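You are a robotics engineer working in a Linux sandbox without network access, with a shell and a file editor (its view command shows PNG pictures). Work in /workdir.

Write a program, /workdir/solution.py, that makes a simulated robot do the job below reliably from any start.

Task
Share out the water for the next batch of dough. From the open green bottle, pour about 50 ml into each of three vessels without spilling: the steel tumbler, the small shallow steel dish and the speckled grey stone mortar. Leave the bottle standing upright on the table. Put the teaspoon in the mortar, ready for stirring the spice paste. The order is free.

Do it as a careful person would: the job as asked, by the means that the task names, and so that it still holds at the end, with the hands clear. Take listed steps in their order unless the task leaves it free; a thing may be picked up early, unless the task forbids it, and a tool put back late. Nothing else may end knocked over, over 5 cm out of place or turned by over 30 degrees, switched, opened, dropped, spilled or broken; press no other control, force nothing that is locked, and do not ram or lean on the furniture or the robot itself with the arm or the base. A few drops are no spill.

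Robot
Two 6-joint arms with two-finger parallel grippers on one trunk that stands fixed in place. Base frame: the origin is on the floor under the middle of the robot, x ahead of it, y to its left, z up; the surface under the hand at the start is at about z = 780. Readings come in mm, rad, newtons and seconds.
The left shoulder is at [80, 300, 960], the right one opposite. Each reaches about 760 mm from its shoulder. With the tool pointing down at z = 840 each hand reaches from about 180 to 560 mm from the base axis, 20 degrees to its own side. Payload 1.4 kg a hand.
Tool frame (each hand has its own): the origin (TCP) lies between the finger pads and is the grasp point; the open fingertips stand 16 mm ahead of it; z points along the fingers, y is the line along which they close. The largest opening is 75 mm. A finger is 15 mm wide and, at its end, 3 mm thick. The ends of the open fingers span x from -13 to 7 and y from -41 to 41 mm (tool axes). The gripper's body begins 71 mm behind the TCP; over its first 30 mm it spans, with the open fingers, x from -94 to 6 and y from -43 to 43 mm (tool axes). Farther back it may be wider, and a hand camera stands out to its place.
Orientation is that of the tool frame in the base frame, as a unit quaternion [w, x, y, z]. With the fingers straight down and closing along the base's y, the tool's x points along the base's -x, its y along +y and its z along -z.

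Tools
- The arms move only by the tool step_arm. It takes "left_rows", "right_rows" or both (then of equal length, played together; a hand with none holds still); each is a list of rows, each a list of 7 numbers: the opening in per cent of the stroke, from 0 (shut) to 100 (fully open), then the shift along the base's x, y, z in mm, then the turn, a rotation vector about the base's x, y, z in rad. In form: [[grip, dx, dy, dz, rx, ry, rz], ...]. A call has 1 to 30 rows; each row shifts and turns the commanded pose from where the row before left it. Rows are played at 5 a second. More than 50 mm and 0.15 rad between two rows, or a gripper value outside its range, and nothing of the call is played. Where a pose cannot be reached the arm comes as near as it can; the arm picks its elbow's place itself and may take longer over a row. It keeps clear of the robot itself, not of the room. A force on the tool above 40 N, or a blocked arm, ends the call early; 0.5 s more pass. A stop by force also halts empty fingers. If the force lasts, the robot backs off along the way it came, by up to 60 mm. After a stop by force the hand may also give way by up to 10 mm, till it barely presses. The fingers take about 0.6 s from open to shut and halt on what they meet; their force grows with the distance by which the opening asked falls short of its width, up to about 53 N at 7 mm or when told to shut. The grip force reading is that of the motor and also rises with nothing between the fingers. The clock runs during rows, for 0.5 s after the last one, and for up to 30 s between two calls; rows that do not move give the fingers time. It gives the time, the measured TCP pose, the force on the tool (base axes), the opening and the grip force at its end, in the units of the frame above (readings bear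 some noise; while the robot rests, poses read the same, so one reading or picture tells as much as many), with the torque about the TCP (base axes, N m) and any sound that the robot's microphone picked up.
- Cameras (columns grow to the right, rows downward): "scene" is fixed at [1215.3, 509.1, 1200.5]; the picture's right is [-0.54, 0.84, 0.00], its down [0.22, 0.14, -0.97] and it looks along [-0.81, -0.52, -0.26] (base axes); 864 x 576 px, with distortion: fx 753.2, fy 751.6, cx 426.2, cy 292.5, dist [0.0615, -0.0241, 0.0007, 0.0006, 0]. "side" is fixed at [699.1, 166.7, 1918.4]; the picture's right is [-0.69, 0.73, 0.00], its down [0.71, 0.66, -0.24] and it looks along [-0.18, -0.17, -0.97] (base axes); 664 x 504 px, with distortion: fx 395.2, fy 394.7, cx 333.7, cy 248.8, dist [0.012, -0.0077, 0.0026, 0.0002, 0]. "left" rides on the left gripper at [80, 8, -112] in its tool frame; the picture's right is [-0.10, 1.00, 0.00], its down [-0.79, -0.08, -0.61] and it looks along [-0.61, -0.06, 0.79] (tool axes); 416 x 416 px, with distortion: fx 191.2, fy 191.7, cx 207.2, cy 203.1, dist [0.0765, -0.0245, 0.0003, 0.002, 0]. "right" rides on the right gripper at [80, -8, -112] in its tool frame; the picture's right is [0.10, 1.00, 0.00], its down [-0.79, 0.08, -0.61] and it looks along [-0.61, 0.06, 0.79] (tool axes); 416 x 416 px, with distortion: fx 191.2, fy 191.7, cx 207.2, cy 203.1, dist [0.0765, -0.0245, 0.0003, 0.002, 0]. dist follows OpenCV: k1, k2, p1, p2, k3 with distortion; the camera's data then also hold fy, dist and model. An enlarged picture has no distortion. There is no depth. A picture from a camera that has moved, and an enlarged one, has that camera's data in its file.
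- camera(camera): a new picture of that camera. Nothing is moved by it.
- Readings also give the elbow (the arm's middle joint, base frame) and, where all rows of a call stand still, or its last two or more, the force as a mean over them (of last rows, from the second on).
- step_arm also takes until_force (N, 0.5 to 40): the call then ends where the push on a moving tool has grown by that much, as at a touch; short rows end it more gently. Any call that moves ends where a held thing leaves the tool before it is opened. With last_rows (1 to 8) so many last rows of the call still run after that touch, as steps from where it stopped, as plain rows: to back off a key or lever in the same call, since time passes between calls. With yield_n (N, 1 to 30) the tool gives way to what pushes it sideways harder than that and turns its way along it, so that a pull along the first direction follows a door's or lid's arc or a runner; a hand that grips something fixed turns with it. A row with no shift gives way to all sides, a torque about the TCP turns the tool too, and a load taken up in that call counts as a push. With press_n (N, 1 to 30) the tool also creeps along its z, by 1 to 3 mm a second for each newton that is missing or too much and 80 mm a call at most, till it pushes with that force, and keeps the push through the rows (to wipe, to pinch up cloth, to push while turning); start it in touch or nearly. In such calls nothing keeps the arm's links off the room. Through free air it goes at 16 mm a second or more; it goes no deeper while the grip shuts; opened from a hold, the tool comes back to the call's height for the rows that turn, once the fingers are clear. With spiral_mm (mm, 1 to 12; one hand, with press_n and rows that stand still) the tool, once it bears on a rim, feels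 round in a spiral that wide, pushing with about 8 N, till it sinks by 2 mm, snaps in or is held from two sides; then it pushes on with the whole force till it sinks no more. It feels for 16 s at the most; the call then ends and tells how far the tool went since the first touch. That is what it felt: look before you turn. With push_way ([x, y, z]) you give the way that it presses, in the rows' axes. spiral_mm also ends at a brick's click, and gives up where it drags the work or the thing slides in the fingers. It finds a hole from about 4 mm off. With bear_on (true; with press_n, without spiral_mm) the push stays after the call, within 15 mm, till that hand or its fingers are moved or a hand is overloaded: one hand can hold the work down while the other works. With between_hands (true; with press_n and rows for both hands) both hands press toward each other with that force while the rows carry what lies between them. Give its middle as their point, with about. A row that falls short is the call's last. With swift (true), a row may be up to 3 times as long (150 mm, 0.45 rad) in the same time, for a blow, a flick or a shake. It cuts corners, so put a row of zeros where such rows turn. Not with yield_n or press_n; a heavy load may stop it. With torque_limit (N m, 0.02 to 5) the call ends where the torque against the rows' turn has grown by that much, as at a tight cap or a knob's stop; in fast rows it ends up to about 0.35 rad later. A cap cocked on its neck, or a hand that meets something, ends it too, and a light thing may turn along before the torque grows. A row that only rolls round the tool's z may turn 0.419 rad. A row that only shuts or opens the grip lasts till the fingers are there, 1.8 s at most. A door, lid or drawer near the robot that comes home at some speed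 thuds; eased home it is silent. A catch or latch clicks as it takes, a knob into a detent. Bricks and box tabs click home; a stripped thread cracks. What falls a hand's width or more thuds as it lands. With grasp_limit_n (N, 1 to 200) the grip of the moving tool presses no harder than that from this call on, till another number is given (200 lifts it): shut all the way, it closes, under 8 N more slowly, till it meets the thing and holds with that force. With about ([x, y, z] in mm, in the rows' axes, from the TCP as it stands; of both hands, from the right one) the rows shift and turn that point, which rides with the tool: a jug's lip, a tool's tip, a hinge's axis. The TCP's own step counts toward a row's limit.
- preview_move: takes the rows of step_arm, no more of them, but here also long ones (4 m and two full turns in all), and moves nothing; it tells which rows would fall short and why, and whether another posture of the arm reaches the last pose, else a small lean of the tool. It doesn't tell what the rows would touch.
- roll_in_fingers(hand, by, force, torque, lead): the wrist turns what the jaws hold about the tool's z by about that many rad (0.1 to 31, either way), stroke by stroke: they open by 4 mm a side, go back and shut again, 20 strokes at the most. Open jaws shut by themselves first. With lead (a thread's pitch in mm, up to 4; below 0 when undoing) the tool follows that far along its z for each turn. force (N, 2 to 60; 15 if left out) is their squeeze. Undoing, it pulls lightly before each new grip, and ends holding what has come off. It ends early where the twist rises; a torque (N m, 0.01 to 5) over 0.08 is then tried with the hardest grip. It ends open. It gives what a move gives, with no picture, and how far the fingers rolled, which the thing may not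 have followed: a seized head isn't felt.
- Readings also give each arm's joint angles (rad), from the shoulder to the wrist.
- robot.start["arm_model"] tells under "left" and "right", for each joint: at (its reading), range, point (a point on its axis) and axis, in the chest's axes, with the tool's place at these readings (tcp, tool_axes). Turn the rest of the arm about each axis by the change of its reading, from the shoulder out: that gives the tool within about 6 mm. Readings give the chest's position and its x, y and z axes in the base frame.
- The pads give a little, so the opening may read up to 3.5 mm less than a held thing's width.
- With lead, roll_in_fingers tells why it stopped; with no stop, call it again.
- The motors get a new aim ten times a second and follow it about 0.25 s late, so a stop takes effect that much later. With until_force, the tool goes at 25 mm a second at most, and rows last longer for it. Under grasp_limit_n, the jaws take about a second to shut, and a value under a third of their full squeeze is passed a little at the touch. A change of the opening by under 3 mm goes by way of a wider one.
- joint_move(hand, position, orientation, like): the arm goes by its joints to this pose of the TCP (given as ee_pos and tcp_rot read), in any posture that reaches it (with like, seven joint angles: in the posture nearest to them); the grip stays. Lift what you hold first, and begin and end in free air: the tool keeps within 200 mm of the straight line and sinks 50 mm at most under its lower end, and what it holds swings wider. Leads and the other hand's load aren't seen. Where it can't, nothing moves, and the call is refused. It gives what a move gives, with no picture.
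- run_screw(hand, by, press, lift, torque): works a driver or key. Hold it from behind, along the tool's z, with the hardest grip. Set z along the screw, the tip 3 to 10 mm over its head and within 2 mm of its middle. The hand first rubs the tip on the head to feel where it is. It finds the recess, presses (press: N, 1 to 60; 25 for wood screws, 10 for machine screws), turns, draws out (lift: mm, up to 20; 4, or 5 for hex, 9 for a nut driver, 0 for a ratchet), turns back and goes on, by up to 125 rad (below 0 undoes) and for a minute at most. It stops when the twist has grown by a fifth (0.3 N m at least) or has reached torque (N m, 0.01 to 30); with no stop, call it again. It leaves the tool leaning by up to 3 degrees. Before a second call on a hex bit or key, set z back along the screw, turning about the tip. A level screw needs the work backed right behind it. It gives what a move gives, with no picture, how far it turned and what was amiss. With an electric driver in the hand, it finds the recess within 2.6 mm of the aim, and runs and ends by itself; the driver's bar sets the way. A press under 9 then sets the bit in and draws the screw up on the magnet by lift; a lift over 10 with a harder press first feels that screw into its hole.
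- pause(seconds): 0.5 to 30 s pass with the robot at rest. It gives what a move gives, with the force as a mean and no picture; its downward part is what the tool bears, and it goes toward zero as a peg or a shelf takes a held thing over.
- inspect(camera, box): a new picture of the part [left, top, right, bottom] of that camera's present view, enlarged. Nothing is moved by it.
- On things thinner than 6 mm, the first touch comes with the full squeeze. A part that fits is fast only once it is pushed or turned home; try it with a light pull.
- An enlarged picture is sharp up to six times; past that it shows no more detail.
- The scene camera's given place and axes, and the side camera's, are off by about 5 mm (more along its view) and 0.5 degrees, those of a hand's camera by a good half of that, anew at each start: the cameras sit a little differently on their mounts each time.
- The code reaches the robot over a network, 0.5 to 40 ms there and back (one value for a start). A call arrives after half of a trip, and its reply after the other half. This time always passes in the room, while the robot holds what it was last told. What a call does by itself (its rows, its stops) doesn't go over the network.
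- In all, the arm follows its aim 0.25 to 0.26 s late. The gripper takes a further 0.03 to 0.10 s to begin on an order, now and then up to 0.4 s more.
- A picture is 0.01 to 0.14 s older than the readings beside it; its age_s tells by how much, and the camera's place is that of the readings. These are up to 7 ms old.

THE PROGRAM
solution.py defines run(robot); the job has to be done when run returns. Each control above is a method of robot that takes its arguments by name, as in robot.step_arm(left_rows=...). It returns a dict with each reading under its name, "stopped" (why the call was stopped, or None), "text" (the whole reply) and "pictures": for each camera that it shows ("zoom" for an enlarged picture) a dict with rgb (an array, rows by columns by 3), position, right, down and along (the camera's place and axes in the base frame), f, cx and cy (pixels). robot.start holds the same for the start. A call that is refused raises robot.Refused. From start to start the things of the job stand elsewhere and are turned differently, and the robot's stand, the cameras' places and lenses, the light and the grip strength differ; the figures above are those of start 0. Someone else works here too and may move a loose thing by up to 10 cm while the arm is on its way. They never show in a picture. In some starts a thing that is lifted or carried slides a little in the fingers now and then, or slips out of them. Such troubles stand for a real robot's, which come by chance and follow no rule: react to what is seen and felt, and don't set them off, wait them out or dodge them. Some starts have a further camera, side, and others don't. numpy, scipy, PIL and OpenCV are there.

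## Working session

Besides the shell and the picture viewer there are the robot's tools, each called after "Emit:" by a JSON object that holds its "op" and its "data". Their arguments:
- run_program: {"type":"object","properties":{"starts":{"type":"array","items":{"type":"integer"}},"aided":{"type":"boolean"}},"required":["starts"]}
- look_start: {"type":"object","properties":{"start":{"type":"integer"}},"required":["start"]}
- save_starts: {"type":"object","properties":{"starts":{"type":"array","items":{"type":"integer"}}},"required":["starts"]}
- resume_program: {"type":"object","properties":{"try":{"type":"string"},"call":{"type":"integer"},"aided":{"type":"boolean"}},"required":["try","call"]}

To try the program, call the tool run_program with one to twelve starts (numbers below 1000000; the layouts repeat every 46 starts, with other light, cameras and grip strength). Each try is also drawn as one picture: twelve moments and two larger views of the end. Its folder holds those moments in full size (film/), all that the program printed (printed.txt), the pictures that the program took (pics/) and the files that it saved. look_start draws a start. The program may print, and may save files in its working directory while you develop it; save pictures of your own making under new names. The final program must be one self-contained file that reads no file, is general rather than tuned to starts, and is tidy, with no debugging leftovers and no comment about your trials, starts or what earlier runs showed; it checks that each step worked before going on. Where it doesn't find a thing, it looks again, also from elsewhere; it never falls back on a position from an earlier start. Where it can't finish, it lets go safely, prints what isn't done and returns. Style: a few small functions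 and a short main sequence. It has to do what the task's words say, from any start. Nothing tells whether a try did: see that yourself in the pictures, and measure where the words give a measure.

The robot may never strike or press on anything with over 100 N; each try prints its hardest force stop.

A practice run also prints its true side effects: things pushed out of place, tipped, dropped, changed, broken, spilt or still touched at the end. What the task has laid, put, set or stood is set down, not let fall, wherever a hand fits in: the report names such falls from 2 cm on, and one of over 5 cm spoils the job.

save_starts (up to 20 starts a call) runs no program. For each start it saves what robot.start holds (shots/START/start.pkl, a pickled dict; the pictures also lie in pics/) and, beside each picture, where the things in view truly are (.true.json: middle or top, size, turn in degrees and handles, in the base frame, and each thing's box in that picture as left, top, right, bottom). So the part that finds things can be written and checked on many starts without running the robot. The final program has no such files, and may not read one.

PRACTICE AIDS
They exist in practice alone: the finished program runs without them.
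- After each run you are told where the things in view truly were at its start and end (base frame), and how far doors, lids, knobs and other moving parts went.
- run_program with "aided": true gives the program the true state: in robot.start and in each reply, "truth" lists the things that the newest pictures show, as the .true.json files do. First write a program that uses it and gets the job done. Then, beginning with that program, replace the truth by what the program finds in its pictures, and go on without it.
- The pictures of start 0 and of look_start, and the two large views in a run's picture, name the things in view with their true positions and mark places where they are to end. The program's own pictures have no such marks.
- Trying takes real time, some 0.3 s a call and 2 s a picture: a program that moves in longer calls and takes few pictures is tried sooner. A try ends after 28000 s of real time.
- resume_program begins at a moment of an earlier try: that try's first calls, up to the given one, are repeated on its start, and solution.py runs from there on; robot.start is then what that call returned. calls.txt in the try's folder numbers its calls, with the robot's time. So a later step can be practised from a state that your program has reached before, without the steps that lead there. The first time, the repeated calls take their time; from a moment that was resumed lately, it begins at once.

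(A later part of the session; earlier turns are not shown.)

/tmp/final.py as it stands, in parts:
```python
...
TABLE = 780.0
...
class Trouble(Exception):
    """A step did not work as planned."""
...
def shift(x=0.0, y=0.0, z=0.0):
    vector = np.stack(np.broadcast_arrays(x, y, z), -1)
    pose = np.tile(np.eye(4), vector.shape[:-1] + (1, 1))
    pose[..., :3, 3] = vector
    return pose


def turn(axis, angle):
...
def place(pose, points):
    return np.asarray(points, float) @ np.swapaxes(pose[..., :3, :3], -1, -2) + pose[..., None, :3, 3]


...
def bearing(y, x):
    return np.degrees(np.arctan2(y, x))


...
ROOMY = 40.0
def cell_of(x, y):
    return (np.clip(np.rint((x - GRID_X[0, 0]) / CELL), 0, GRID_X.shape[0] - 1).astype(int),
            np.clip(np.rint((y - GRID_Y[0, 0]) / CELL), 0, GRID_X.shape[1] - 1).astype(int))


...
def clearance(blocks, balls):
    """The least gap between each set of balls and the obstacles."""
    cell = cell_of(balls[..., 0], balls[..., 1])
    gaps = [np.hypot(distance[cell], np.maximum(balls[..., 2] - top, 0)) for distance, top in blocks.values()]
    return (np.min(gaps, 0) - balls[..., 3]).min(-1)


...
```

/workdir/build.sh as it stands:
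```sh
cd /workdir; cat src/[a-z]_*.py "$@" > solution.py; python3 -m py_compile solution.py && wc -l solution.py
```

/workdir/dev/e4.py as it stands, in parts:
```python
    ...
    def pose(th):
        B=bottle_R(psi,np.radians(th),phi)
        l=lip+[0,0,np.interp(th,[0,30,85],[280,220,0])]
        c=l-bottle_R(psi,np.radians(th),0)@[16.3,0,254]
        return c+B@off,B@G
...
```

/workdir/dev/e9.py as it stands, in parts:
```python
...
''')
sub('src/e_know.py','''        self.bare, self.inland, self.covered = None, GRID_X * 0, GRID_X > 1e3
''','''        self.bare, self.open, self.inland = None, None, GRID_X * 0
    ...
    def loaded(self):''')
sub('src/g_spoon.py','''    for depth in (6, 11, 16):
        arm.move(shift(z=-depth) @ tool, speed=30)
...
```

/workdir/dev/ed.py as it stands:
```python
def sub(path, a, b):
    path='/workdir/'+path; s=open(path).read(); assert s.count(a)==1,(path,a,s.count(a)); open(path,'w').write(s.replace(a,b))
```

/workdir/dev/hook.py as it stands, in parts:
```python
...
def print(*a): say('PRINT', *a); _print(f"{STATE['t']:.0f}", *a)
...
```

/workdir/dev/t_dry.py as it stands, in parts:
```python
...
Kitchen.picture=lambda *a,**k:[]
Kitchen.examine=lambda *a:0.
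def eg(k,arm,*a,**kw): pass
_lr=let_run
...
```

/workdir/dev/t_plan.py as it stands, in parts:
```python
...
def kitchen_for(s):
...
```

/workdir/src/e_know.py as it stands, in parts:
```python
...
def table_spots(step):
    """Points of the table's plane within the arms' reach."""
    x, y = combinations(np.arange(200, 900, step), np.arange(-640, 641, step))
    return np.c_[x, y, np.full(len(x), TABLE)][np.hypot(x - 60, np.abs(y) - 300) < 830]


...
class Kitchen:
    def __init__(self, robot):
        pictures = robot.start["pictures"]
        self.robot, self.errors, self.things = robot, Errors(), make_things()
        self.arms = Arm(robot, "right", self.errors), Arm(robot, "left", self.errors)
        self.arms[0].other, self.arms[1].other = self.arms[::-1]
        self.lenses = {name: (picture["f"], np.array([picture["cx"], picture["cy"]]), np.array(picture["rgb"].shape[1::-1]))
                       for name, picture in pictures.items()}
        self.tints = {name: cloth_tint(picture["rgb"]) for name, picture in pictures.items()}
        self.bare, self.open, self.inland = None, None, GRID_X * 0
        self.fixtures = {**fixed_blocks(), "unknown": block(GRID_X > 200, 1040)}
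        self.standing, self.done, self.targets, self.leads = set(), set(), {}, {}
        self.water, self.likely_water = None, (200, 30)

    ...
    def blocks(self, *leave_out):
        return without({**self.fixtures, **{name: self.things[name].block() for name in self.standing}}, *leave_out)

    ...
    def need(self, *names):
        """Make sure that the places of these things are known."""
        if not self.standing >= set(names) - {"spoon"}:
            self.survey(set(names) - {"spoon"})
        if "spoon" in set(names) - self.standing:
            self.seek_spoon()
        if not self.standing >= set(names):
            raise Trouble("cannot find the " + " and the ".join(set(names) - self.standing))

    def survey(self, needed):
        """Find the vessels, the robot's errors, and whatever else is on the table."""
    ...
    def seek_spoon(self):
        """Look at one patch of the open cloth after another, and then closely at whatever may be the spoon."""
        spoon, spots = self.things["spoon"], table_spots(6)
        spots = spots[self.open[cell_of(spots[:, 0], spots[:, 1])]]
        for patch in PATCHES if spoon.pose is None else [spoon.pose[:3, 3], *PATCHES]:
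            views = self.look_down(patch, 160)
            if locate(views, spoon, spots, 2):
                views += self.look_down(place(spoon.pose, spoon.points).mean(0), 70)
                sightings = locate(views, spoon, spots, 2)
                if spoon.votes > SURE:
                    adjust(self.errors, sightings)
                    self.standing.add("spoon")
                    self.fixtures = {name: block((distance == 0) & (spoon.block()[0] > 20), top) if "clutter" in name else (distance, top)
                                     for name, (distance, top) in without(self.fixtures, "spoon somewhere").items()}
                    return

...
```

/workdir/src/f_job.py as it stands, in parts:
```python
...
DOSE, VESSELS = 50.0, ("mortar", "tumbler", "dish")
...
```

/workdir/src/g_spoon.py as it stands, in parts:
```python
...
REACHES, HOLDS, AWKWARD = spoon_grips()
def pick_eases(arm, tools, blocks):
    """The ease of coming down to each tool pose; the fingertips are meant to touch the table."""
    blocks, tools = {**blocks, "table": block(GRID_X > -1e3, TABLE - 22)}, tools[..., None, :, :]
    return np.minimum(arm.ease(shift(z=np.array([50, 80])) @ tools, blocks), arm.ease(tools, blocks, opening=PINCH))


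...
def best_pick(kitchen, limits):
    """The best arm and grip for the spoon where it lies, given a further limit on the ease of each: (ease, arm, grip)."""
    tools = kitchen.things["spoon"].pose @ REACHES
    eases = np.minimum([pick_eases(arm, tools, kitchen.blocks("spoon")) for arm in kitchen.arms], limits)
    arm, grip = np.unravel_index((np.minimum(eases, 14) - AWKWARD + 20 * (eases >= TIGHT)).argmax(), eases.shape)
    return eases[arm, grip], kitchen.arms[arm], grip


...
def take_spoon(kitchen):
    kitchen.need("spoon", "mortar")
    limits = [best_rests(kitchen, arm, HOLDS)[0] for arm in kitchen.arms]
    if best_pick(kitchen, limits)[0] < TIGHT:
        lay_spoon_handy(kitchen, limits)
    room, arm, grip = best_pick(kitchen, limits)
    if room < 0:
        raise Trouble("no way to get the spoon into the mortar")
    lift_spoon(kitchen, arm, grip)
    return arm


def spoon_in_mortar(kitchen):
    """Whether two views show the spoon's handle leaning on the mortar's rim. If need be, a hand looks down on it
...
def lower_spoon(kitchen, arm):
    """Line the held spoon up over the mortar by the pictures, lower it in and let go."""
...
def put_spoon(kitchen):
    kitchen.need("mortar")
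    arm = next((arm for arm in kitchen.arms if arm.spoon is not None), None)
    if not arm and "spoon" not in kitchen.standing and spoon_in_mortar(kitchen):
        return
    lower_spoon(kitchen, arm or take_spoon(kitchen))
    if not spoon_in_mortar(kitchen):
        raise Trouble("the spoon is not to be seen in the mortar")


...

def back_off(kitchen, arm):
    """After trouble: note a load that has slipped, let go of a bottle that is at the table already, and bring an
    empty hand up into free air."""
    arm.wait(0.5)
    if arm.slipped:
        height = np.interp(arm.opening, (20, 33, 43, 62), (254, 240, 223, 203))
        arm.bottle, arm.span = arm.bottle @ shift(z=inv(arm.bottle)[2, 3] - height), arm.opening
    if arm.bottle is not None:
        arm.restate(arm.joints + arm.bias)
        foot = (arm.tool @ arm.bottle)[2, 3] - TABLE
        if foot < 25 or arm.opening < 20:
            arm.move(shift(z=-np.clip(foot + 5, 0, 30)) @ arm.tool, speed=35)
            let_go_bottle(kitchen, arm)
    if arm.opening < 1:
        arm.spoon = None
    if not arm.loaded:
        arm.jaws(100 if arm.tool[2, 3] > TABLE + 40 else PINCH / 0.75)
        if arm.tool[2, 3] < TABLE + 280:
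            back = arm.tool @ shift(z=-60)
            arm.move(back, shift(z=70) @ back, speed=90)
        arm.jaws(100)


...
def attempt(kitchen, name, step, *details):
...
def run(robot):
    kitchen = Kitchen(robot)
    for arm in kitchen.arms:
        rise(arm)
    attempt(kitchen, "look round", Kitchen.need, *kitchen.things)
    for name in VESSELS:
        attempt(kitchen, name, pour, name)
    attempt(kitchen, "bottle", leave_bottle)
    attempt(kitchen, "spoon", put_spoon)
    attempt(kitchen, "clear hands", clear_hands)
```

Emit:
{"op": "run_program", "data": {"starts": [74,67,70,60,71,72,76,77,78,79,80,81], "aided": true}}

```text
start 74: the program ran to its end; ended at 628 s after 468 calls; force stops 0; side effects: none; picture: runs/024_start74/film.png
truly, at the start (base frame, mm): green water bottle middle [279.0, -174.0, 907.0], turned 11.0 degrees; steel tumbler middle [507.0, -128.0, 828.0], turned 85.0 degrees; small steel dish middle [396.0, 82.0, 795.0], turned 162.0 degrees; mortar middle [397.0, -471.0, 825.0], turned 155.0 degrees; work table top [805.0, 350.0, 780.0], turned -90.0 degrees; teaspoon middle [311.0, -330.0, 787.0], turned -15.0 degrees; bottle cap middle [330.0, -40.0, 789.0], turned -90.0 degrees; striped board middle [672.0, 359.0, 788.0], turned -73.0 degrees; kitchen scale tare button middle [654.0, -455.0, 799.0], slid to -0.0 (shut 0.0, open 2.0); dough strand middle [710.0, 355.0, 798.0]; kitchen scale middle [740.0, -400.0, 789.0], turned -90.0 degrees; dough scrap middle [726.0, 84.0, 794.0]; dough lump middle [780.0, 138.0, 812.0]; steel mixing bowl middle [785.0, 98.0, 821.0], turned -90.0 degrees
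truly, at the end (base frame, mm): green water bottle middle [548.0, 11.0, 907.0], turned 59.0 degrees; steel tumbler middle [507.0, -128.0, 828.0], turned 85.0 degrees; small steel dish middle [396.0, 82.0, 795.0], turned 162.0 degrees; mortar middle [397.0, -471.0, 825.0], turned 155.0 degrees; work table top [805.0, 350.0, 780.0], turned -90.0 degrees; teaspoon middle [415.0, -437.0, 858.0], turned -119.0 degrees
truly, parts that move: kitchen scale tare button slides from 0 (shut) to 2 (open) mm: -0 at the start, -0 to -0 on the way, -0 at the end
628 real 1985 p c LrN Lr 180 m 153 m 136 Lr m 126 t 100 t 84 t 76 d 46 d 28 Sr Sr in=True

start 67: the program ran to its end; ended at 483 s after 338 calls; force stops 0; side effects: none; picture: runs/024_start67/film.png
truly, at the start (base frame, mm): green water bottle middle [366.0, -75.0, 907.0], turned -56.0 degrees; steel tumbler middle [567.0, -199.0, 828.0], turned -120.0 degrees; small steel dish middle [512.0, -42.0, 795.0], turned 47.0 degrees; mortar middle [363.0, -482.0, 825.0], turned 140.0 degrees; work table top [755.0, 350.0, 780.0], turned -90.0 degrees; teaspoon middle [403.0, -331.0, 787.0], turned 164.0 degrees; striped board middle [622.0, 359.0, 788.0], turned -73.0 degrees; kitchen scale tare button middle [604.0, -455.0, 799.0], slid to -0.0 (shut 0.0, open 2.0); dough strand middle [660.0, 355.0, 798.0]; hanging ring middle [572.0, 513.0, 785.0], turned to -0.4 degrees (shut -1.0, open 100.0); bottle cap middle [280.0, -40.0, 789.0], turned -90.0 degrees; kitchen scale middle [690.0, -400.0, 789.0], turned -90.0 degrees; dough scrap middle [676.0, 84.0, 794.0]; dough lump middle [730.0, 138.0, 812.0]; steel mixing bowl middle [735.0, 98.0, 821.0], turned -90.0 degrees; dough ring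 middle [778.0, 394.0, 786.0]
truly, at the end (base frame, mm): green water bottle middle [470.0, 127.0, 907.0], turned -79.0 degrees; steel tumbler middle [567.0, -199.0, 828.0], turned -120.0 degrees; small steel dish middle [512.0, -42.0, 795.0], turned 47.0 degrees; mortar middle [363.0, -482.0, 825.0], turned 140.0 degrees; work table top [755.0, 350.0, 780.0], turned -90.0 degrees; teaspoon middle [383.0, -449.0, 858.0], turned -120.0 degrees; pail lid middle [550.0, 770.0, 1048.0], turned -90.0 degrees
truly, parts that move: kitchen scale tare button slides from 0 (shut) to 2 (open) mm: -0 at the start, -0 to -0 on the way, -0 at the end; hanging ring turns from -1 (shut) to 100 (open) degrees: -0.4 at the start, -0.4 to -0.4 on the way, -0.4 at the end
483 real 1732 p c Lr 182 m 155 m 136 t 108 t 90 t 84 d 50 d 35 Sr c in=True

start 70: the program ran to its end; ended at 563 s after 412 calls; force stops 0; side effects: none; picture: runs/024_start70/film.png
truly, at the start (base frame, mm): green water bottle middle [284.0, -183.0, 907.0], turned 47.0 degrees; steel tumbler middle [509.0, -155.0, 828.0], turned -7.0 degrees; small steel dish middle [441.0, 37.0, 795.0], turned 23.0 degrees; mortar middle [516.0, -371.0, 825.0], turned 73.0 degrees; work table top [805.0, 350.0, 780.0], turned -90.0 degrees; teaspoon middle [318.0, -372.0, 787.0], turned 46.0 degrees; bottle cap middle [330.0, -40.0, 789.0], turned -90.0 degrees; striped board middle [672.0, 359.0, 788.0], turned -73.0 degrees; kitchen scale tare button middle [654.0, -455.0, 799.0], slid to -0.0 (shut 0.0, open 2.0); hanging ring middle [622.0, 513.0, 785.0], turned to -0.4 degrees (shut -1.0, open 100.0); dough strand middle [710.0, 355.0, 798.0]; kitchen scale middle [740.0, -400.0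, 789.0], turned -90.0 degrees; dough scrap middle [726.0, 84.0, 794.0]; dough lump middle [780.0, 138.0, 812.0]; steel mixing bowl middle [785.0, 98.0, 821.0], turned -90.0 degrees
truly, at the end (base frame, mm): green water bottle middle [596.0, -41.0, 907.0], turned 78.0 degrees; steel tumbler middle [509.0, -155.0, 828.0], turned -7.0 degrees; small steel dish middle [441.0, 37.0, 795.0], turned 23.0 degrees; mortar middle [516.0, -371.0, 825.0], turned 73.0 degrees; work table top [805.0, 350.0, 780.0], turned -90.0 degrees; teaspoon middle [528.0, -407.0, 857.0], turned 104.0 degrees
truly, parts that move: kitchen scale tare button slides from 0 (shut) to 2 (open) mm: -0 at the start, -0 to -0 on the way, -0 at the end; hanging ring turns from -1 (shut) to 100 (open) degrees: -0.4 at the start, -0.4 to -0.4 on the way, -0.4 at the end
563 real 1921 p c LrN Lr 185 m 161 m 140 m 131 t 106 t 90 t 84 d 52 d 36 Sr in=True

start 60: the program ran to its end; ended at 435 s after 303 calls; force stops 0; side effects: none; picture: runs/024_start60/film.png
truly, at the start (base frame, mm): green water bottle middle [452.0, -117.0, 907.0], turned 10.0 degrees; steel tumbler middle [563.0, -189.0, 828.0], turned 24.0 degrees; small steel dish middle [412.0, 140.0, 795.0], turned -74.0 degrees; mortar middle [534.0, -422.0, 825.0], turned -113.0 degrees; work table top [805.0, 350.0, 780.0], turned -90.0 degrees; teaspoon middle [294.0, -398.0, 787.0], turned 127.0 degrees; bottle cap middle [330.0, -40.0, 789.0], turned -90.0 degrees; striped board middle [672.0, 359.0, 788.0], turned -73.0 degrees; kitchen scale tare button middle [654.0, -455.0, 799.0], slid to -0.0 (shut 0.0, open 2.0); dough strand middle [710.0, 355.0, 798.0]; kitchen scale middle [740.0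, -400.0, 789.0], turned -90.0 degrees; dough scrap middle [726.0, 84.0, 794.0]; dough lump middle [780.0, 138.0, 812.0]; steel mixing bowl middle [785.0, 98.0, 821.0], turned -90.0 degrees
truly, at the end (base frame, mm): green water bottle middle [568.0, -22.0, 907.0], turned 26.0 degrees; steel tumbler middle [563.0, -189.0, 828.0], turned 24.0 degrees; small steel dish middle [412.0, 140.0, 795.0], turned -74.0 degrees; mortar middle [534.0, -422.0, 825.0], turned -113.0 degrees; work table top [805.0, 350.0, 780.0], turned -90.0 degrees; teaspoon middle [573.0, -424.0, 858.0], turned -179.0 degrees
truly, parts that move: kitchen scale tare button slides from 0 (shut) to 2 (open) mm: -0 at the start, -0 to -0 on the way, -0 at the end
435 real 1594 p c Lr 184 m 158 m 136 t 96 t 84 d 46 d 32 Sr in=True

start 71: the program ran to its end; ended at 704 s after 539 calls; force stops 0; side effects: none; picture: runs/024_start71/film.png
truly, at the start (base frame, mm): green water bottle middle [398.0, -225.0, 907.0], turned 173.0 degrees; steel tumbler middle [656.0, -229.0, 828.0], turned -166.0 degrees; small steel dish middle [429.0, -29.0, 795.0], turned 68.0 degrees; mortar middle [515.0, -279.0, 825.0], turned 90.0 degrees; work table top [805.0, 350.0, 780.0], turned -90.0 degrees; teaspoon middle [288.0, -156.0, 787.0], turned -117.0 degrees; kitchen scale tare button middle [654.0, -455.0, 799.0], slid to -0.0 (shut 0.0, open 2.0); striped board middle [672.0, 359.0, 788.0], turned -73.0 degrees; hanging ring middle [622.0, 513.0, 785.0], turned to -0.4 degrees (shut -1.0, open 100.0); dough strand middle [710.0, 355.0, 798.0]; bottle cap middle [330.0, -40.0, 789.0], turned -90.0 degrees; kitchen scale middle [740.0, -400.0, 789.0], turned -90.0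 degrees; dough scrap middle [726.0, 84.0, 794.0]; dough lump middle [780.0, 138.0, 812.0]; steel mixing bowl middle [785.0, 98.0, 821.0], turned -90.0 degrees
truly, at the end (base frame, mm): green water bottle middle [391.0, 134.0, 907.0], turned 176.0 degrees; steel tumbler middle [656.0, -229.0, 828.0], turned -166.0 degrees; small steel dish middle [429.0, -29.0, 795.0], turned 68.0 degrees; mortar middle [515.0, -279.0, 825.0], turned 90.0 degrees; work table top [805.0, 350.0, 780.0], turned -90.0 degrees; teaspoon middle [549.0, -282.0, 855.0], turned 179.0 degrees
truly, parts that move: kitchen scale tare button slides from 0 (shut) to 2 (open) mm: -0 at the start, -0 to -0 on the way, -0 at the end; hanging ring turns from -1 (shut) to 100 (open) degrees: -0.4 at the start, -0.4 to -0.4 on the way, -0.4 at the end
704 real 2140 p c p c Lr 186 mx Lr m 156 m 142 m 132 t 102 Lr t 92 t 84 d 50 d 38 Lr d 27 Sr in=True

start 72: the program ran to its end; ended at 668 s after 504 calls; force stops 0; side effects: none; picture: runs/024_start72/film.png
truly, at the start (base frame, mm): green water bottle middle [411.0, -142.0, 907.0], turned -165.0 degrees; steel tumbler middle [586.0, -127.0, 828.0], turned -41.0 degrees; small steel dish middle [391.0, 57.0, 795.0], turned 165.0 degrees; mortar middle [456.0, -530.0, 825.0], turned 52.0 degrees; teaspoon middle [321.0, -264.0, 787.0], turned -99.0 degrees; bottle cap middle [330.0, -90.0, 789.0], turned -90.0 degrees; striped board middle [672.0, 309.0, 788.0], turned -73.0 degrees; hanging ring middle [622.0, 463.0, 785.0], turned to -0.4 degrees (shut -1.0, open 100.0); dough strand middle [710.0, 305.0, 798.0]; kitchen scale tare button middle [654.0, -505.0, 799.0], slid to -0.0 (shut 0.0, open 2.0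); kitchen scale middle [740.0, -450.0, 789.0], turned -90.0 degrees; dough scrap middle [726.0, 34.0, 794.0]; dough lump middle [780.0, 88.0, 812.0]; dough ring middle [824.0, 369.0, 786.0]; dough ring middle [828.0, 344.0, 786.0]; dough ring middle [822.0, 393.0, 786.0]
truly, at the end (base frame, mm): green water bottle middle [552.0, 51.0, 907.0], turned 150.0 degrees; steel tumbler middle [586.0, -127.0, 828.0], turned -41.0 degrees; small steel dish middle [391.0, 57.0, 795.0], turned 165.0 degrees; mortar middle [456.0, -530.0, 825.0], turned 52.0 degrees; teaspoon middle [480.0, -504.0, 856.0], turned -134.0 degrees; pail lid middle [600.0, 720.0, 1048.0], turned -90.0 degrees
truly, parts that move: hanging ring turns from -1 (shut) to 100 (open) degrees: -0.4 at the start, -0.4 to -0.4 on the way, -0.4 at the end; kitchen scale tare button slides from 0 (shut) to 2 (open) mm: -0 at the start, -0 to -0 on the way, -0 at the end
668 real 2115 p c Lr 179 m 154 Lr m 147 m 142 m 134 m 128 t 99 t 84 t 80 d 46 d 30 Sr in=True

start 76: the program ran to its end; ended at 614 s after 455 calls; force stops 0; side effects: none; picture: runs/024_start76/film.png
truly, at the start (base frame, mm): green water bottle middle [404.0, -205.0, 907.0], turned 95.0 degrees; steel tumbler middle [682.0, -135.0, 828.0], turned -104.0 degrees; small steel dish middle [432.0, 38.0, 795.0], turned -64.0 degrees; mortar middle [484.0, -394.0, 825.0], turned -40.0 degrees; work table top [805.0, 350.0, 780.0], turned -90.0 degrees; teaspoon middle [320.0, -358.0, 787.0], turned -77.0 degrees; kitchen scale tare button middle [654.0, -455.0, 799.0], slid to -0.0 (shut 0.0, open 2.0); striped board middle [672.0, 359.0, 788.0], turned -73.0 degrees; hanging ring middle [622.0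, 513.0, 785.0], turned to -0.4 degrees (shut -1.0, open 100.0); dough strand middle [710.0, 355.0, 798.0]; bottle cap middle [330.0, -40.0, 789.0], turned -90.0 degrees; kitchen scale middle [740.0, -400.0, 789.0], turned -90.0 degrees; dough scrap middle [726.0, 84.0, 794.0]; dough lump middle [780.0, 138.0, 812.0]; steel mixing bowl middle [785.0, 98.0, 821.0], turned -90.0 degrees
truly, at the end (base frame, mm): green water bottle middle [543.0, -137.0, 907.0], turned 122.0 degrees; steel tumbler middle [683.0, -136.0, 828.0], turned -104.0 degrees; small steel dish middle [432.0, 38.0, 795.0], turned -64.0 degrees; mortar middle [484.0, -394.0, 825.0], turned -40.0 degrees; work table top [805.0, 350.0, 780.0], turned -90.0 degrees; teaspoon middle [516.0, -416.0, 858.0], turned 150.0 degrees
truly, parts that move: kitchen scale tare button slides from 0 (shut) to 2 (open) mm: -0 at the start, -0 to -0 on the way, -0 at the end; hanging ring turns from -1 (shut) to 100 (open) degrees: -0.4 at the start, -0.4 to -0.4 on the way, -0.4 at the end
614 real 1962 p c Lr 182 m 158 m 136 m 125 t 93 tx Lr tx Lr t 84 t 76 d 42 d 26 Sr in=True

start 77: the program ran to its end; ended at 628 s after 461 calls; force stops 0; side effects: none; picture: runs/024_start77/film.png
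truly, at the start (base frame, mm): green water bottle middle [294.0, -70.0, 907.0], turned -105.0 degrees; steel tumbler middle [456.0, -107.0, 828.0], turned 59.0 degrees; small steel dish middle [414.0, 24.0, 795.0], turned -162.0 degrees; mortar middle [453.0, -442.0, 825.0], turned -175.0 degrees; work table top [755.0, 400.0, 780.0], turned -90.0 degrees; teaspoon middle [334.0, -253.0, 787.0], turned -85.0 degrees; kitchen scale tare button middle [604.0, -405.0, 799.0], slid to -0.0 (shut 0.0, open 2.0); striped board middle [622.0, 409.0, 788.0], turned -73.0 degrees; dough strand middle [660.0, 405.0, 798.0]; kitchen scale middle [690.0, -350.0, 789.0], turned -90.0 degrees; bottle cap middle [280.0, 10.0, 789.0], turned -90.0 degrees; hanging ring middle [572.0, 563.0, 785.0], turned to -0.4 degrees (shut -1.0, open 100.0); dough scrap middle [676.0, 134.0, 794.0]; dough lump middle [730.0, 188.0, 812.0]; steel mixing bowl middle [735.0, 148.0, 821.0], turned -90.0 degrees; dough ring middle [778.0, 444.0, 786.0]
truly, at the end (base frame, mm): green water bottle middle [611.0, -135.0, 907.0], turned -162.0 degrees; steel tumbler middle [456.0, -107.0, 828.0], turned 59.0 degrees; small steel dish middle [414.0, 24.0, 795.0], turned -162.0 degrees; mortar middle [453.0, -442.0, 825.0], turned -175.0 degrees; work table top [755.0, 400.0, 780.0], turned -90.0 degrees; teaspoon middle [470.0, -413.0, 855.0], turned -119.0 degrees
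truly, parts that move: kitchen scale tare button slides from 0 (shut) to 2 (open) mm: -0 at the start, -0 to -0 on the way, -0 at the end; hanging ring turns from -1 (shut) to 100 (open) degrees: -0.4 at the start, -0.4 to -0.4 on the way, -0.4 at the end
628 real 1955 p c Lr 180 mx Lr m 164 m 142 m 131 t 107 tx Lr t 92 t 84 d 54 d 37 Sr in=True

start 78: the program ran to its end; ended at 601 s after 400 calls; force stops 0; side effects: none; picture: runs/024_start78/film.png
truly, at the start (base frame, mm): green water bottle middle [325.0, -86.0, 907.0], turned -162.0 degrees; steel tumbler middle [560.0, -166.0, 828.0], turned -175.0 degrees; small steel dish middle [343.0, 149.0, 795.0], turned -47.0 degrees; mortar middle [470.0, -311.0, 825.0], turned -26.0 degrees; work table top [755.0, 400.0, 780.0], turned -90.0 degrees; teaspoon middle [335.0, -276.0, 787.0], turned -102.0 degrees; kitchen scale tare button middle [604.0, -405.0, 799.0], slid to -0.0 (shut 0.0, open 2.0); striped board middle [622.0, 409.0, 788.0], turned -73.0 degrees; dough strand middle [660.0, 405.0, 798.0]; kitchen scale middle [690.0, -350.0, 789.0], turned -90.0 degrees; bottle cap middle [280.0, 10.0, 789.0], turned -90.0 degrees; hanging ring middle [572.0, 563.0, 785.0], turned to -0.4 degrees (shut -1.0, open 100.0); dough scrap middle [676.0, 134.0, 794.0]; dough lump middle [730.0, 188.0, 812.0]; steel mixing bowl middle [735.0, 148.0, 821.0], turned -90.0 degrees; dough ring middle [785.0, 421.0, 786.0]
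truly, at the end (base frame, mm): green water bottle middle [562.0, -12.0, 907.0], turned 148.0 degrees; steel tumbler middle [560.0, -166.0, 828.0], turned -175.0 degrees; small steel dish middle [343.0, 149.0, 795.0], turned -47.0 degrees; mortar middle [470.0, -311.0, 825.0], turned -26.0 degrees; work table top [755.0, 400.0, 780.0], turned -90.0 degrees; teaspoon middle [368.0, -361.0, 787.0], turned -95.0 degrees
truly, parts that move: kitchen scale tare button slides from 0 (shut) to 2 (open) mm: -0 at the start, -0 to -0 on the way, -0 at the end; hanging ring turns from -1 (shut) to 100 (open) degrees: -0.4 at the start, -0.4 to -0.4 on the way, -0.4 at the end
424 spoon: the spoon has been moved
434 spoon: no hand can get at the spoon
446 spoon: no hand can get at the spoon
454 spoon: no hand can get at the spoon
496 spoon: no hand can get at the spoon
524 spoon: no hand can get at the spoon
534 spoon: no hand can get at the spoon
573 spoon: no hand can get at the spoon
593 spoon: no hand can get at the spoon
601 spoon: no hand can get at the spoon
601 Not done: spoon
601 real 1898 p c Lr 179 m 152 m 140 m 130 t 100 t 83 d 50 d 35

start 79: the program ran to its end; ended at 618 s after 462 calls; force stops 0; side effects: none; picture: runs/024_start79/film.png
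truly, at the start (base frame, mm): green water bottle middle [401.0, -175.0, 907.0], turned -84.0 degrees; steel tumbler middle [529.0, -125.0, 828.0], turned 103.0 degrees; small steel dish middle [515.0, 106.0, 795.0], turned -83.0 degrees; mortar middle [415.0, -445.0, 825.0], turned 148.0 degrees; work table top [805.0, 350.0, 780.0], turned -90.0 degrees; teaspoon middle [337.0, -265.0, 787.0], turned 1.0 degrees; bottle cap middle [330.0, -40.0, 789.0], turned -90.0 degrees; striped board middle [672.0, 359.0, 788.0], turned -73.0 degrees; kitchen scale tare button middle [654.0, -455.0, 799.0], slid to -0.0 (shut 0.0, open 2.0); hanging ring middle [622.0, 513.0, 785.0], turned to -0.4 degrees (shut -1.0, open 100.0); dough strand middle [710.0, 355.0, 798.0]; kitchen scale middle [740.0, -400.0, 789.0], turned -90.0 degrees; dough scrap middle [726.0, 84.0, 794.0]; dough lump middle [780.0, 138.0, 812.0]; steel mixing bowl middle [785.0, 98.0, 821.0], turned -90.0 degrees
truly, at the end (base frame, mm): green water bottle middle [352.0, 177.0, 907.0], turned 5.0 degrees; steel tumbler middle [529.0, -125.0, 828.0], turned 103.0 degrees; small steel dish middle [515.0, 106.0, 795.0], turned -83.0 degrees; mortar middle [415.0, -445.0, 825.0], turned 148.0 degrees; work table top [805.0, 350.0, 780.0], turned -90.0 degrees; teaspoon middle [438.0, -423.0, 854.0], turned -135.0 degrees
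truly, parts that move: kitchen scale tare button slides from 0 (shut) to 2 (open) mm: -0 at the start, -0 to -0 on the way, -0 at the end; hanging ring turns from -1 (shut) to 100 (open) degrees: -0.4 at the start, -0.4 to -0.4 on the way, -0.4 at the end
554 spoon: the right arm was stopped (stopped in row 8 (right hand): the held thing left the tool; the commanded pose is now the measured one)
618 real 2022 p c Lr 184 m 156 m 146 Lr m 134 t 106 t 90 t 85 d 54 d 40 d 33 Sr in=True

start 80: the program ran to its end; ended at 556 s after 405 calls; force stops 0; side effects: none; picture: runs/024_start80/film.png
truly, at the start (base frame, mm): green water bottle middle [441.0, -154.0, 907.0], turned 144.0 degrees; steel tumbler middle [689.0, -127.0, 828.0], turned 156.0 degrees; small steel dish middle [387.0, 114.0, 795.0], turned 45.0 degrees; mortar middle [456.0, -439.0, 825.0], turned -99.0 degrees; work table top [805.0, 350.0, 780.0], turned -90.0 degrees; teaspoon middle [476.0, -280.0, 787.0], turned -152.0 degrees; bottle cap middle [330.0, -40.0, 789.0], turned -90.0 degrees; striped board middle [672.0, 359.0, 788.0], turned -73.0 degrees; kitchen scale tare button middle [654.0, -455.0, 799.0], slid to -0.0 (shut 0.0, open 2.0); hanging ring middle [622.0, 513.0, 785.0], turned to -0.4 degrees (shut -1.0, open 100.0); dough strand middle [710.0, 355.0, 798.0]; kitchen scale middle [740.0, -400.0, 789.0], turned -90.0 degrees; dough scrap middle [726.0, 84.0, 794.0]; dough lump middle [780.0, 138.0, 812.0]; steel mixing bowl middle [785.0, 98.0, 821.0], turned -90.0 degrees
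truly, at the end (base frame, mm): green water bottle middle [539.0, -36.0, 907.0], turned -175.0 degrees; steel tumbler middle [689.0, -127.0, 828.0], turned 156.0 degrees; small steel dish middle [387.0, 114.0, 795.0], turned 45.0 degrees; mortar middle [456.0, -439.0, 825.0], turned -99.0 degrees; work table top [805.0, 350.0, 780.0], turned -90.0 degrees; teaspoon middle [495.0, -428.0, 859.0], turned -164.0 degrees
truly, parts that move: kitchen scale tare button slides from 0 (shut) to 2 (open) mm: -0 at the start, -0 to -0 on the way, -0 at the end; hanging ring turns from -1 (shut) to 100 (open) degrees: -0.4 at the start, -0.4 to -0.4 on the way, -0.4 at the end
556 real 1811 p c p c Lr 182 m 150 m 135 tx Lr t 112 t 92 t 86 d 56 d 36 Sr in=True

start 81: the program ran to its end; ended at 813 s after 612 calls; force stops 0; side effects: none; picture: runs/024_start81/film.png
truly, at the start (base frame, mm): green water bottle middle [529.0, -167.0, 907.0], turned 78.0 degrees; steel tumbler middle [575.0, -54.0, 828.0], turned 10.0 degrees; small steel dish middle [360.0, 43.0, 795.0], turned 65.0 degrees; mortar middle [487.0, -520.0, 825.0], turned -38.0 degrees; work table top [805.0, 300.0, 780.0], turned -90.0 degrees; teaspoon middle [322.0, -197.0, 787.0], turned 95.0 degrees; bottle cap middle [330.0, -90.0, 789.0], turned -90.0 degrees; striped board middle [672.0, 309.0, 788.0], turned -73.0 degrees; hanging ring middle [622.0, 463.0, 785.0], turned to -0.4 degrees (shut -1.0, open 100.0); dough strand middle [710.0, 305.0, 798.0]; kitchen scale tare button middle [654.0, -505.0, 799.0], slid to -0.0 (shut 0.0, open 2.0); kitchen scale middle [740.0, -450.0, 789.0], turned -90.0 degrees; dough scrap middle [726.0, 34.0, 794.0]; dough lump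 middle [780.0, 88.0, 812.0]; dough ring middle [824.0, 369.0, 786.0]; dough ring middle [828.0, 344.0, 786.0]
truly, at the end (base frame, mm): green water bottle middle [383.0, 205.0, 907.0], turned 146.0 degrees; steel tumbler middle [575.0, -54.0, 828.0], turned 10.0 degrees; small steel dish middle [360.0, 43.0, 795.0], turned 65.0 degrees; mortar middle [487.0, -520.0, 825.0], turned -38.0 degrees; work table top [805.0, 300.0, 780.0], turned -90.0 degrees; teaspoon middle [521.0, -496.0, 859.0], turned -150.0 degrees; pail lid middle [600.0, 720.0, 1048.0], turned -90.0 degrees
truly, parts that move: hanging ring turns from -1 (shut) to 100 (open) degrees: -0.4 at the start, -0.4 to -0.4 on the way, -0.4 at the end; kitchen scale tare button slides from 0 (shut) to 2 (open) mm: -0 at the start, -0 to -0 on the way, -0 at the end
813 real 2234 p c Lr 188 mx Lr m 166 m 148 Lr m 142 t 115 t 98 t 92 d 64 d 48 dx Lr dx Lr d 42 Sr in=True
```

```bash
cd /workdir; cat dev/t_plan.py | head -30; awk '$1>=400 && $1<=440' runs/024_start78/log.txt | cut -c1-200 | grep -E "examine|PRINT"; grep -h -B3 "spoon has been moved" runs/0*/log.txt | grep -E "examine.*spoon" | cut -c1-150 | tail -20
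```

```text
from lib import *
def kitchen_for(s):
    k=Kitchen(Fake(s)); P=true_poses(s); T=truth(s)
    for n,p in P.items(): k.things[n].pose=p
    k.standing=set(P); k.fixtures=fixed_blocks()
    t=T.get('work table',dict(top=[780,300,780],size=[1760,1070],yaw=-90)); R=inv(shift(*t['top'])@turn('z',t['yaw'])); L=place(R,np.dstack([GRID_X,GRID_Y,GRID_X*0]))
    k.bare=(np.abs(L[...,0])<t['size'][0]/2)&(np.abs(L[...,1])<t['size'][1]/2)
    k.inland=block(~k.bare,0)[0]-block(k.bare,0)[0]
    for n,t in T.items():
        if n in NAMES.values() or 'foot_top_z' not in t or abs(t['foot_top_z'][0]-780)>6: continue
        L=place(inv(shift(*t['centre'])@turn('z',t['yaw'])),np.dstack([GRID_X,GRID_Y,GRID_X*0]))
        fp=np.hypot(L[...,0],L[...,1])<t['size'][0]/2 if 'bowl' in n else (np.abs(L[...,0])<t['size'][0]/2)&(np.abs(L[...,1])<t['size'][1]/2)
        if fp.any(): k.fixtures[n]=block(fp,t['foot_top_z'][1])
    return k
if __name__=='__main__':
  for s in range(36):
    k=kitchen_for(s); o=f'{s:2d} '; t0=time.time()
    for a in k.arms:
        o+=f'| {a.name[0]} body {grasp_ease(k,a,BODY):3.0f} neck {grasp_ease(k,a,NECK):3.0f} '
        for n,st in(('mortar',95),('tumbler',98),('dish',104)):
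            e,l,sp,_=plan_pour(k,a,n,st); o+=f'{n[0]} {e:3.0f}'+(f' h{l[2,3]-k.things[n].height:.0f} y{bearing(l[1,0],l[0,0]):.0f} s{sp} ' if e>0 else ' ')
    print(o,f'{time.time()-t0:.1f}')
412 examine 1.9 bottle [563.7 -13.9 906.8] tilt 0.0 votes 1.87 true [562.0, -12.0, 907.0] yaw 148.0 tilt 0 z [780.0, 1034.0] off [ 0.1  0.2 -0.1  0.1 -0.9 -3.9]
421 examine 4.0 spoon [ 333.  -281.1  787. ] tilt 0.0 yaw -101 votes 0.85 true [335.0, -276.0, 787.0] yaw -102.0 tilt 0 z [780.0, 794.0] off [ 0.1  0.2 -0.1  0.1 -0.9 -3.9]
424 examine 115.3 spoon [ 218.6 -232.2  787. ] tilt 0.0 yaw -90 votes 0.22 true [368.0, -361.0, 787.0] yaw -95.0 tilt 18 z [776.0, 799.0] off [ 0.1  0.2 -0.1  0.1 -0.9 -3.9]
424 PRINT spoon: the spoon has been moved
434 PRINT spoon: no hand can get at the spoon
398 examine 70.3 spoon [ 306.9 -179.2  787. ] tilt 0.0 yaw 5 votes 0.52 true [314.0, -183.0, 787.0] yaw 5.0 tilt 13 z [777.0, 798.0] off [-0.2  0.3  0
480 examine 39.9 spoon [366.2 -97.5 787. ] tilt 0.0 yaw -52 votes 0.79 true [364.0, -99.0, 785.0] yaw -55.0 tilt 150 z [764.0, 806.0] off [-0.2  0.2  
363 examine 63.9 spoon [ 306.5 -482.   787. ] tilt 0.0 yaw 87 votes 0.85 true [294.0, -484.0, 787.0] yaw 88.0 tilt 18 z [776.0, 799.0] off [ 0.3 -0.1 
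408 examine 30.2 spoon [ 311.6 -319.   787. ] tilt 0.0 yaw 178 votes 0.91 true [313.0, -320.0, 787.0] yaw 177.0 tilt 13 z [777.0, 798.0] off [ 0.  -0.
587 examine 51.3 spoon [ 279.  -192.5  787. ] tilt 0.0 yaw -72 votes 0.77 true [290.0, -188.0, 787.0] yaw -70.0 tilt 18 z [776.0, 799.0] off [-0.1  0.
478 examine 3.2 spoon [ 286.2 -163.7  787. ] tilt 0.0 yaw -117 votes 0.94 true [288.0, -156.0, 787.0] yaw -117.0 tilt 0 z [780.0, 794.0] off [ 0.2  0.
481 examine 84.9 spoon [ 364.2 -142.9  787. ] tilt 0.0 yaw -111 votes 0.70 true [365.0, -138.0, 787.0] yaw -112.0 tilt 18 z [776.0, 799.0] off [ 0.2  
545 examine 41.4 spoon [ 342.9 -229.2  787. ] tilt 0.0 yaw 49 votes 0.70 true [337.0, -236.0, 785.0] yaw 51.0 tilt 155 z [765.0, 805.0] off [-0.1  0.6
569 examine 2.0 spoon [ 286.3 -391.4  787. ] tilt 0.0 yaw 126 votes 0.90 true [294.0, -398.0, 787.0] yaw 127.0 tilt 0 z [780.0, 794.0] off [-0.3  0.4 
572 examine 68.2 spoon [ 306.  -456.7  787. ] tilt 0.0 yaw 126 votes 1.08 true [313.0, -463.0, 787.0] yaw 126.0 tilt 0 z [780.0, 794.0] off [-0.3  0.4
421 examine 4.0 spoon [ 333.  -281.1  787. ] tilt 0.0 yaw -101 votes 0.85 true [335.0, -276.0, 787.0] yaw -102.0 tilt 0 z [780.0, 794.0] off [ 0.1  0.
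424 examine 115.3 spoon [ 218.6 -232.2  787. ] tilt 0.0 yaw -90 votes 0.22 true [368.0, -361.0, 787.0] yaw -95.0 tilt 18 z [776.0, 799.0] off [ 0.1  0
```

```bash
cd /workdir; python3 - <<'E'
import sys; sys.path.insert(0,'dev')
from ed import sub
K,G='src/e_know.py','src/g_spoon.py'
sub(K,'''        """Make sure that the places of these things are known."""
        if not self.standing >= set(names) - {"spoon"}:
            self.survey(set(names) - {"spoon"})
        if "spoon" in set(names) - self.standing:
            self.seek_spoon()
''','''        """Make sure that the places of these vessels are known."""
        if not self.standing >= set(names):
            self.survey(set(names))
''')
sub(K,'''        """Look at one patch of the open cloth after another, and then closely at whatever may be the spoon."""
        spoon, spots = self.things["spoon"], table_spots(6)
''','''        """Look at one patch of the open cloth after another, and then closely at whatever may be the spoon.
        Returns whether it was found."""
        self.standing.discard("spoon")
        spoon, spots = self.things["spoon"], table_spots(6)
''')
sub(K,'''.items()}
                    return
''','''.items()}
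                    return True
        return False
''')
sub(G,'''    kitchen.need("spoon", "mortar")
    limits''','''    limits''')
sub(G,'''    if not arm and "spoon" not in kitchen.standing and spoon_in_mortar(kitchen):
        return
    lower_spoon(kitchen, arm or take_spoon(kitchen))
''','''    if arm or kitchen.seek_spoon():
        lower_spoon(kitchen, arm or take_spoon(kitchen))
''')
sub(G,'''def back_off(kitchen, arm):
''','''def find_things(kitchen):
    kitchen.need("bottle", *VESSELS)
    if not kitchen.seek_spoon():
        raise Trouble("cannot find the spoon")


def back_off(kitchen, arm):
''')
sub(G,'attempt(kitchen, "look round", Kitchen.need, *kitchen.things)','attempt(kitchen, "look round", find_things)')
sub('dev/t_dry.py',"Kitchen.examine=lambda *a:0.","Kitchen.examine=lambda *a:0.\nKitchen.seek_spoon=lambda k:True")
E
cat > dev/t_moved.py <<'E'
from t_plan import *
rng=np.random.default_rng(1); res=[]
for s in range(36):
    k=kitchen_for(s); k.standing.discard('bottle'); sp=k.things['spoon']; p0=sp.pose.copy(); B=k.blocks('spoon','table'); n=0
    while n<12:
        a=rng.uniform(0,2*np.pi); d=rng.uniform(30,100); p=shift(d*np.cos(a),d*np.sin(a))@p0@shift(-47)@turn('z',rng.uniform(-15,15))@shift(47)
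        pts=place(p,sp.points); pts[:,2]=TABLE; gap=clearance(B,np.c_[pts,pts[:,0]*0]); c=place(p,[(-47,0,0),(0,0,0)])
        if gap<8 or k.inland[cell_of(c[:,0],c[:,1])].min()<20: continue
        n+=1; sp.pose=p; res.append((s,gap,best_pick(k,ROOMY)[0],np.max([pick_eases(a,p@REACHES,k.blocks('spoon')).max() for a in k.arms]),*c[0,:2],bearing(p[1,0],p[0,0])))
res=np.array(res); np.save('/tmp/moved.npy',res)
for a,b in((8,20),(20,35),(35,50),(50,80),(80,999)):
    m=(res[:,1]>=a)&(res[:,1]<b); print(a,b,m.sum(),'blocked',(res[m,2]<3).sum(),'best<3',(res[m,3]<3).sum())
print(res[res[:,2]<3].round())
E
cd dev; time python3 t_moved.py
```

```text
8 20 36 blocked 6 best<3 5
20 35 55 blocked 3 best<3 3
35 50 65 blocked 1 best<3 1
50 80 131 blocked 0 best<3 0
80 999 145 blocked 0 best<3 0
[[   0.    9.   -5.   -5.  380. -408.   90.]
 [   0.   13.   -2.    6.  367. -393.  100.]
 [   2.   14.  -31.  -31.  719. -357. -130.]
 [   2.   11.  -15.  -15.  717. -354. -144.]
 [   2.   32.   -6.   -6.  718. -329. -147.]
 [   2.   37.   -5.   -5.  715. -324. -140.]
 [   2.   32.   -8.   -8.  724. -325. -147.]
 [   2.   20.  -36.  -36.  711. -361. -121.]
 [   2.   11.  -39.  -39.  731. -346. -133.]
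 [  20.   12.   -5.   -5.  441. -455. -180.]]
real	2m22.235s
user	2m20.661s
sys	0m0.597s
```

```bash
cd /workdir/dev; python3 t_dry.py 2 7 | cut -c1-250; cd ..; sh build.sh dev/hook.py
```

```text
2 sim 311s calls 198 cpu 45 gap 60 {'bottle': (322, -45), 'spoon': (345, 39)} up[  0   0 130] edge 255>255 lift:r 158 140 132 110 89 84 51 37 stand:r[416 128] up[-30  90  85] edge 48>93 lift_spoon:r lay_spoon_handy up[ 0  0 85] edge 139>139 lift_spoo
7 sim 316s calls 177 cpu 50 gap 47 {'bottle': (322, 52), 'spoon': (248, 24)} up[ 30 -90 130] edge 52>84 lift:l 158 140 132 110 90 84 54 39 35 stand:l[464 151] up[60 90 85] edge 24>84 lift_spoon:r [  8  -6 347] [-63  63 407] [-15 -66 379]
1621 solution.py
```

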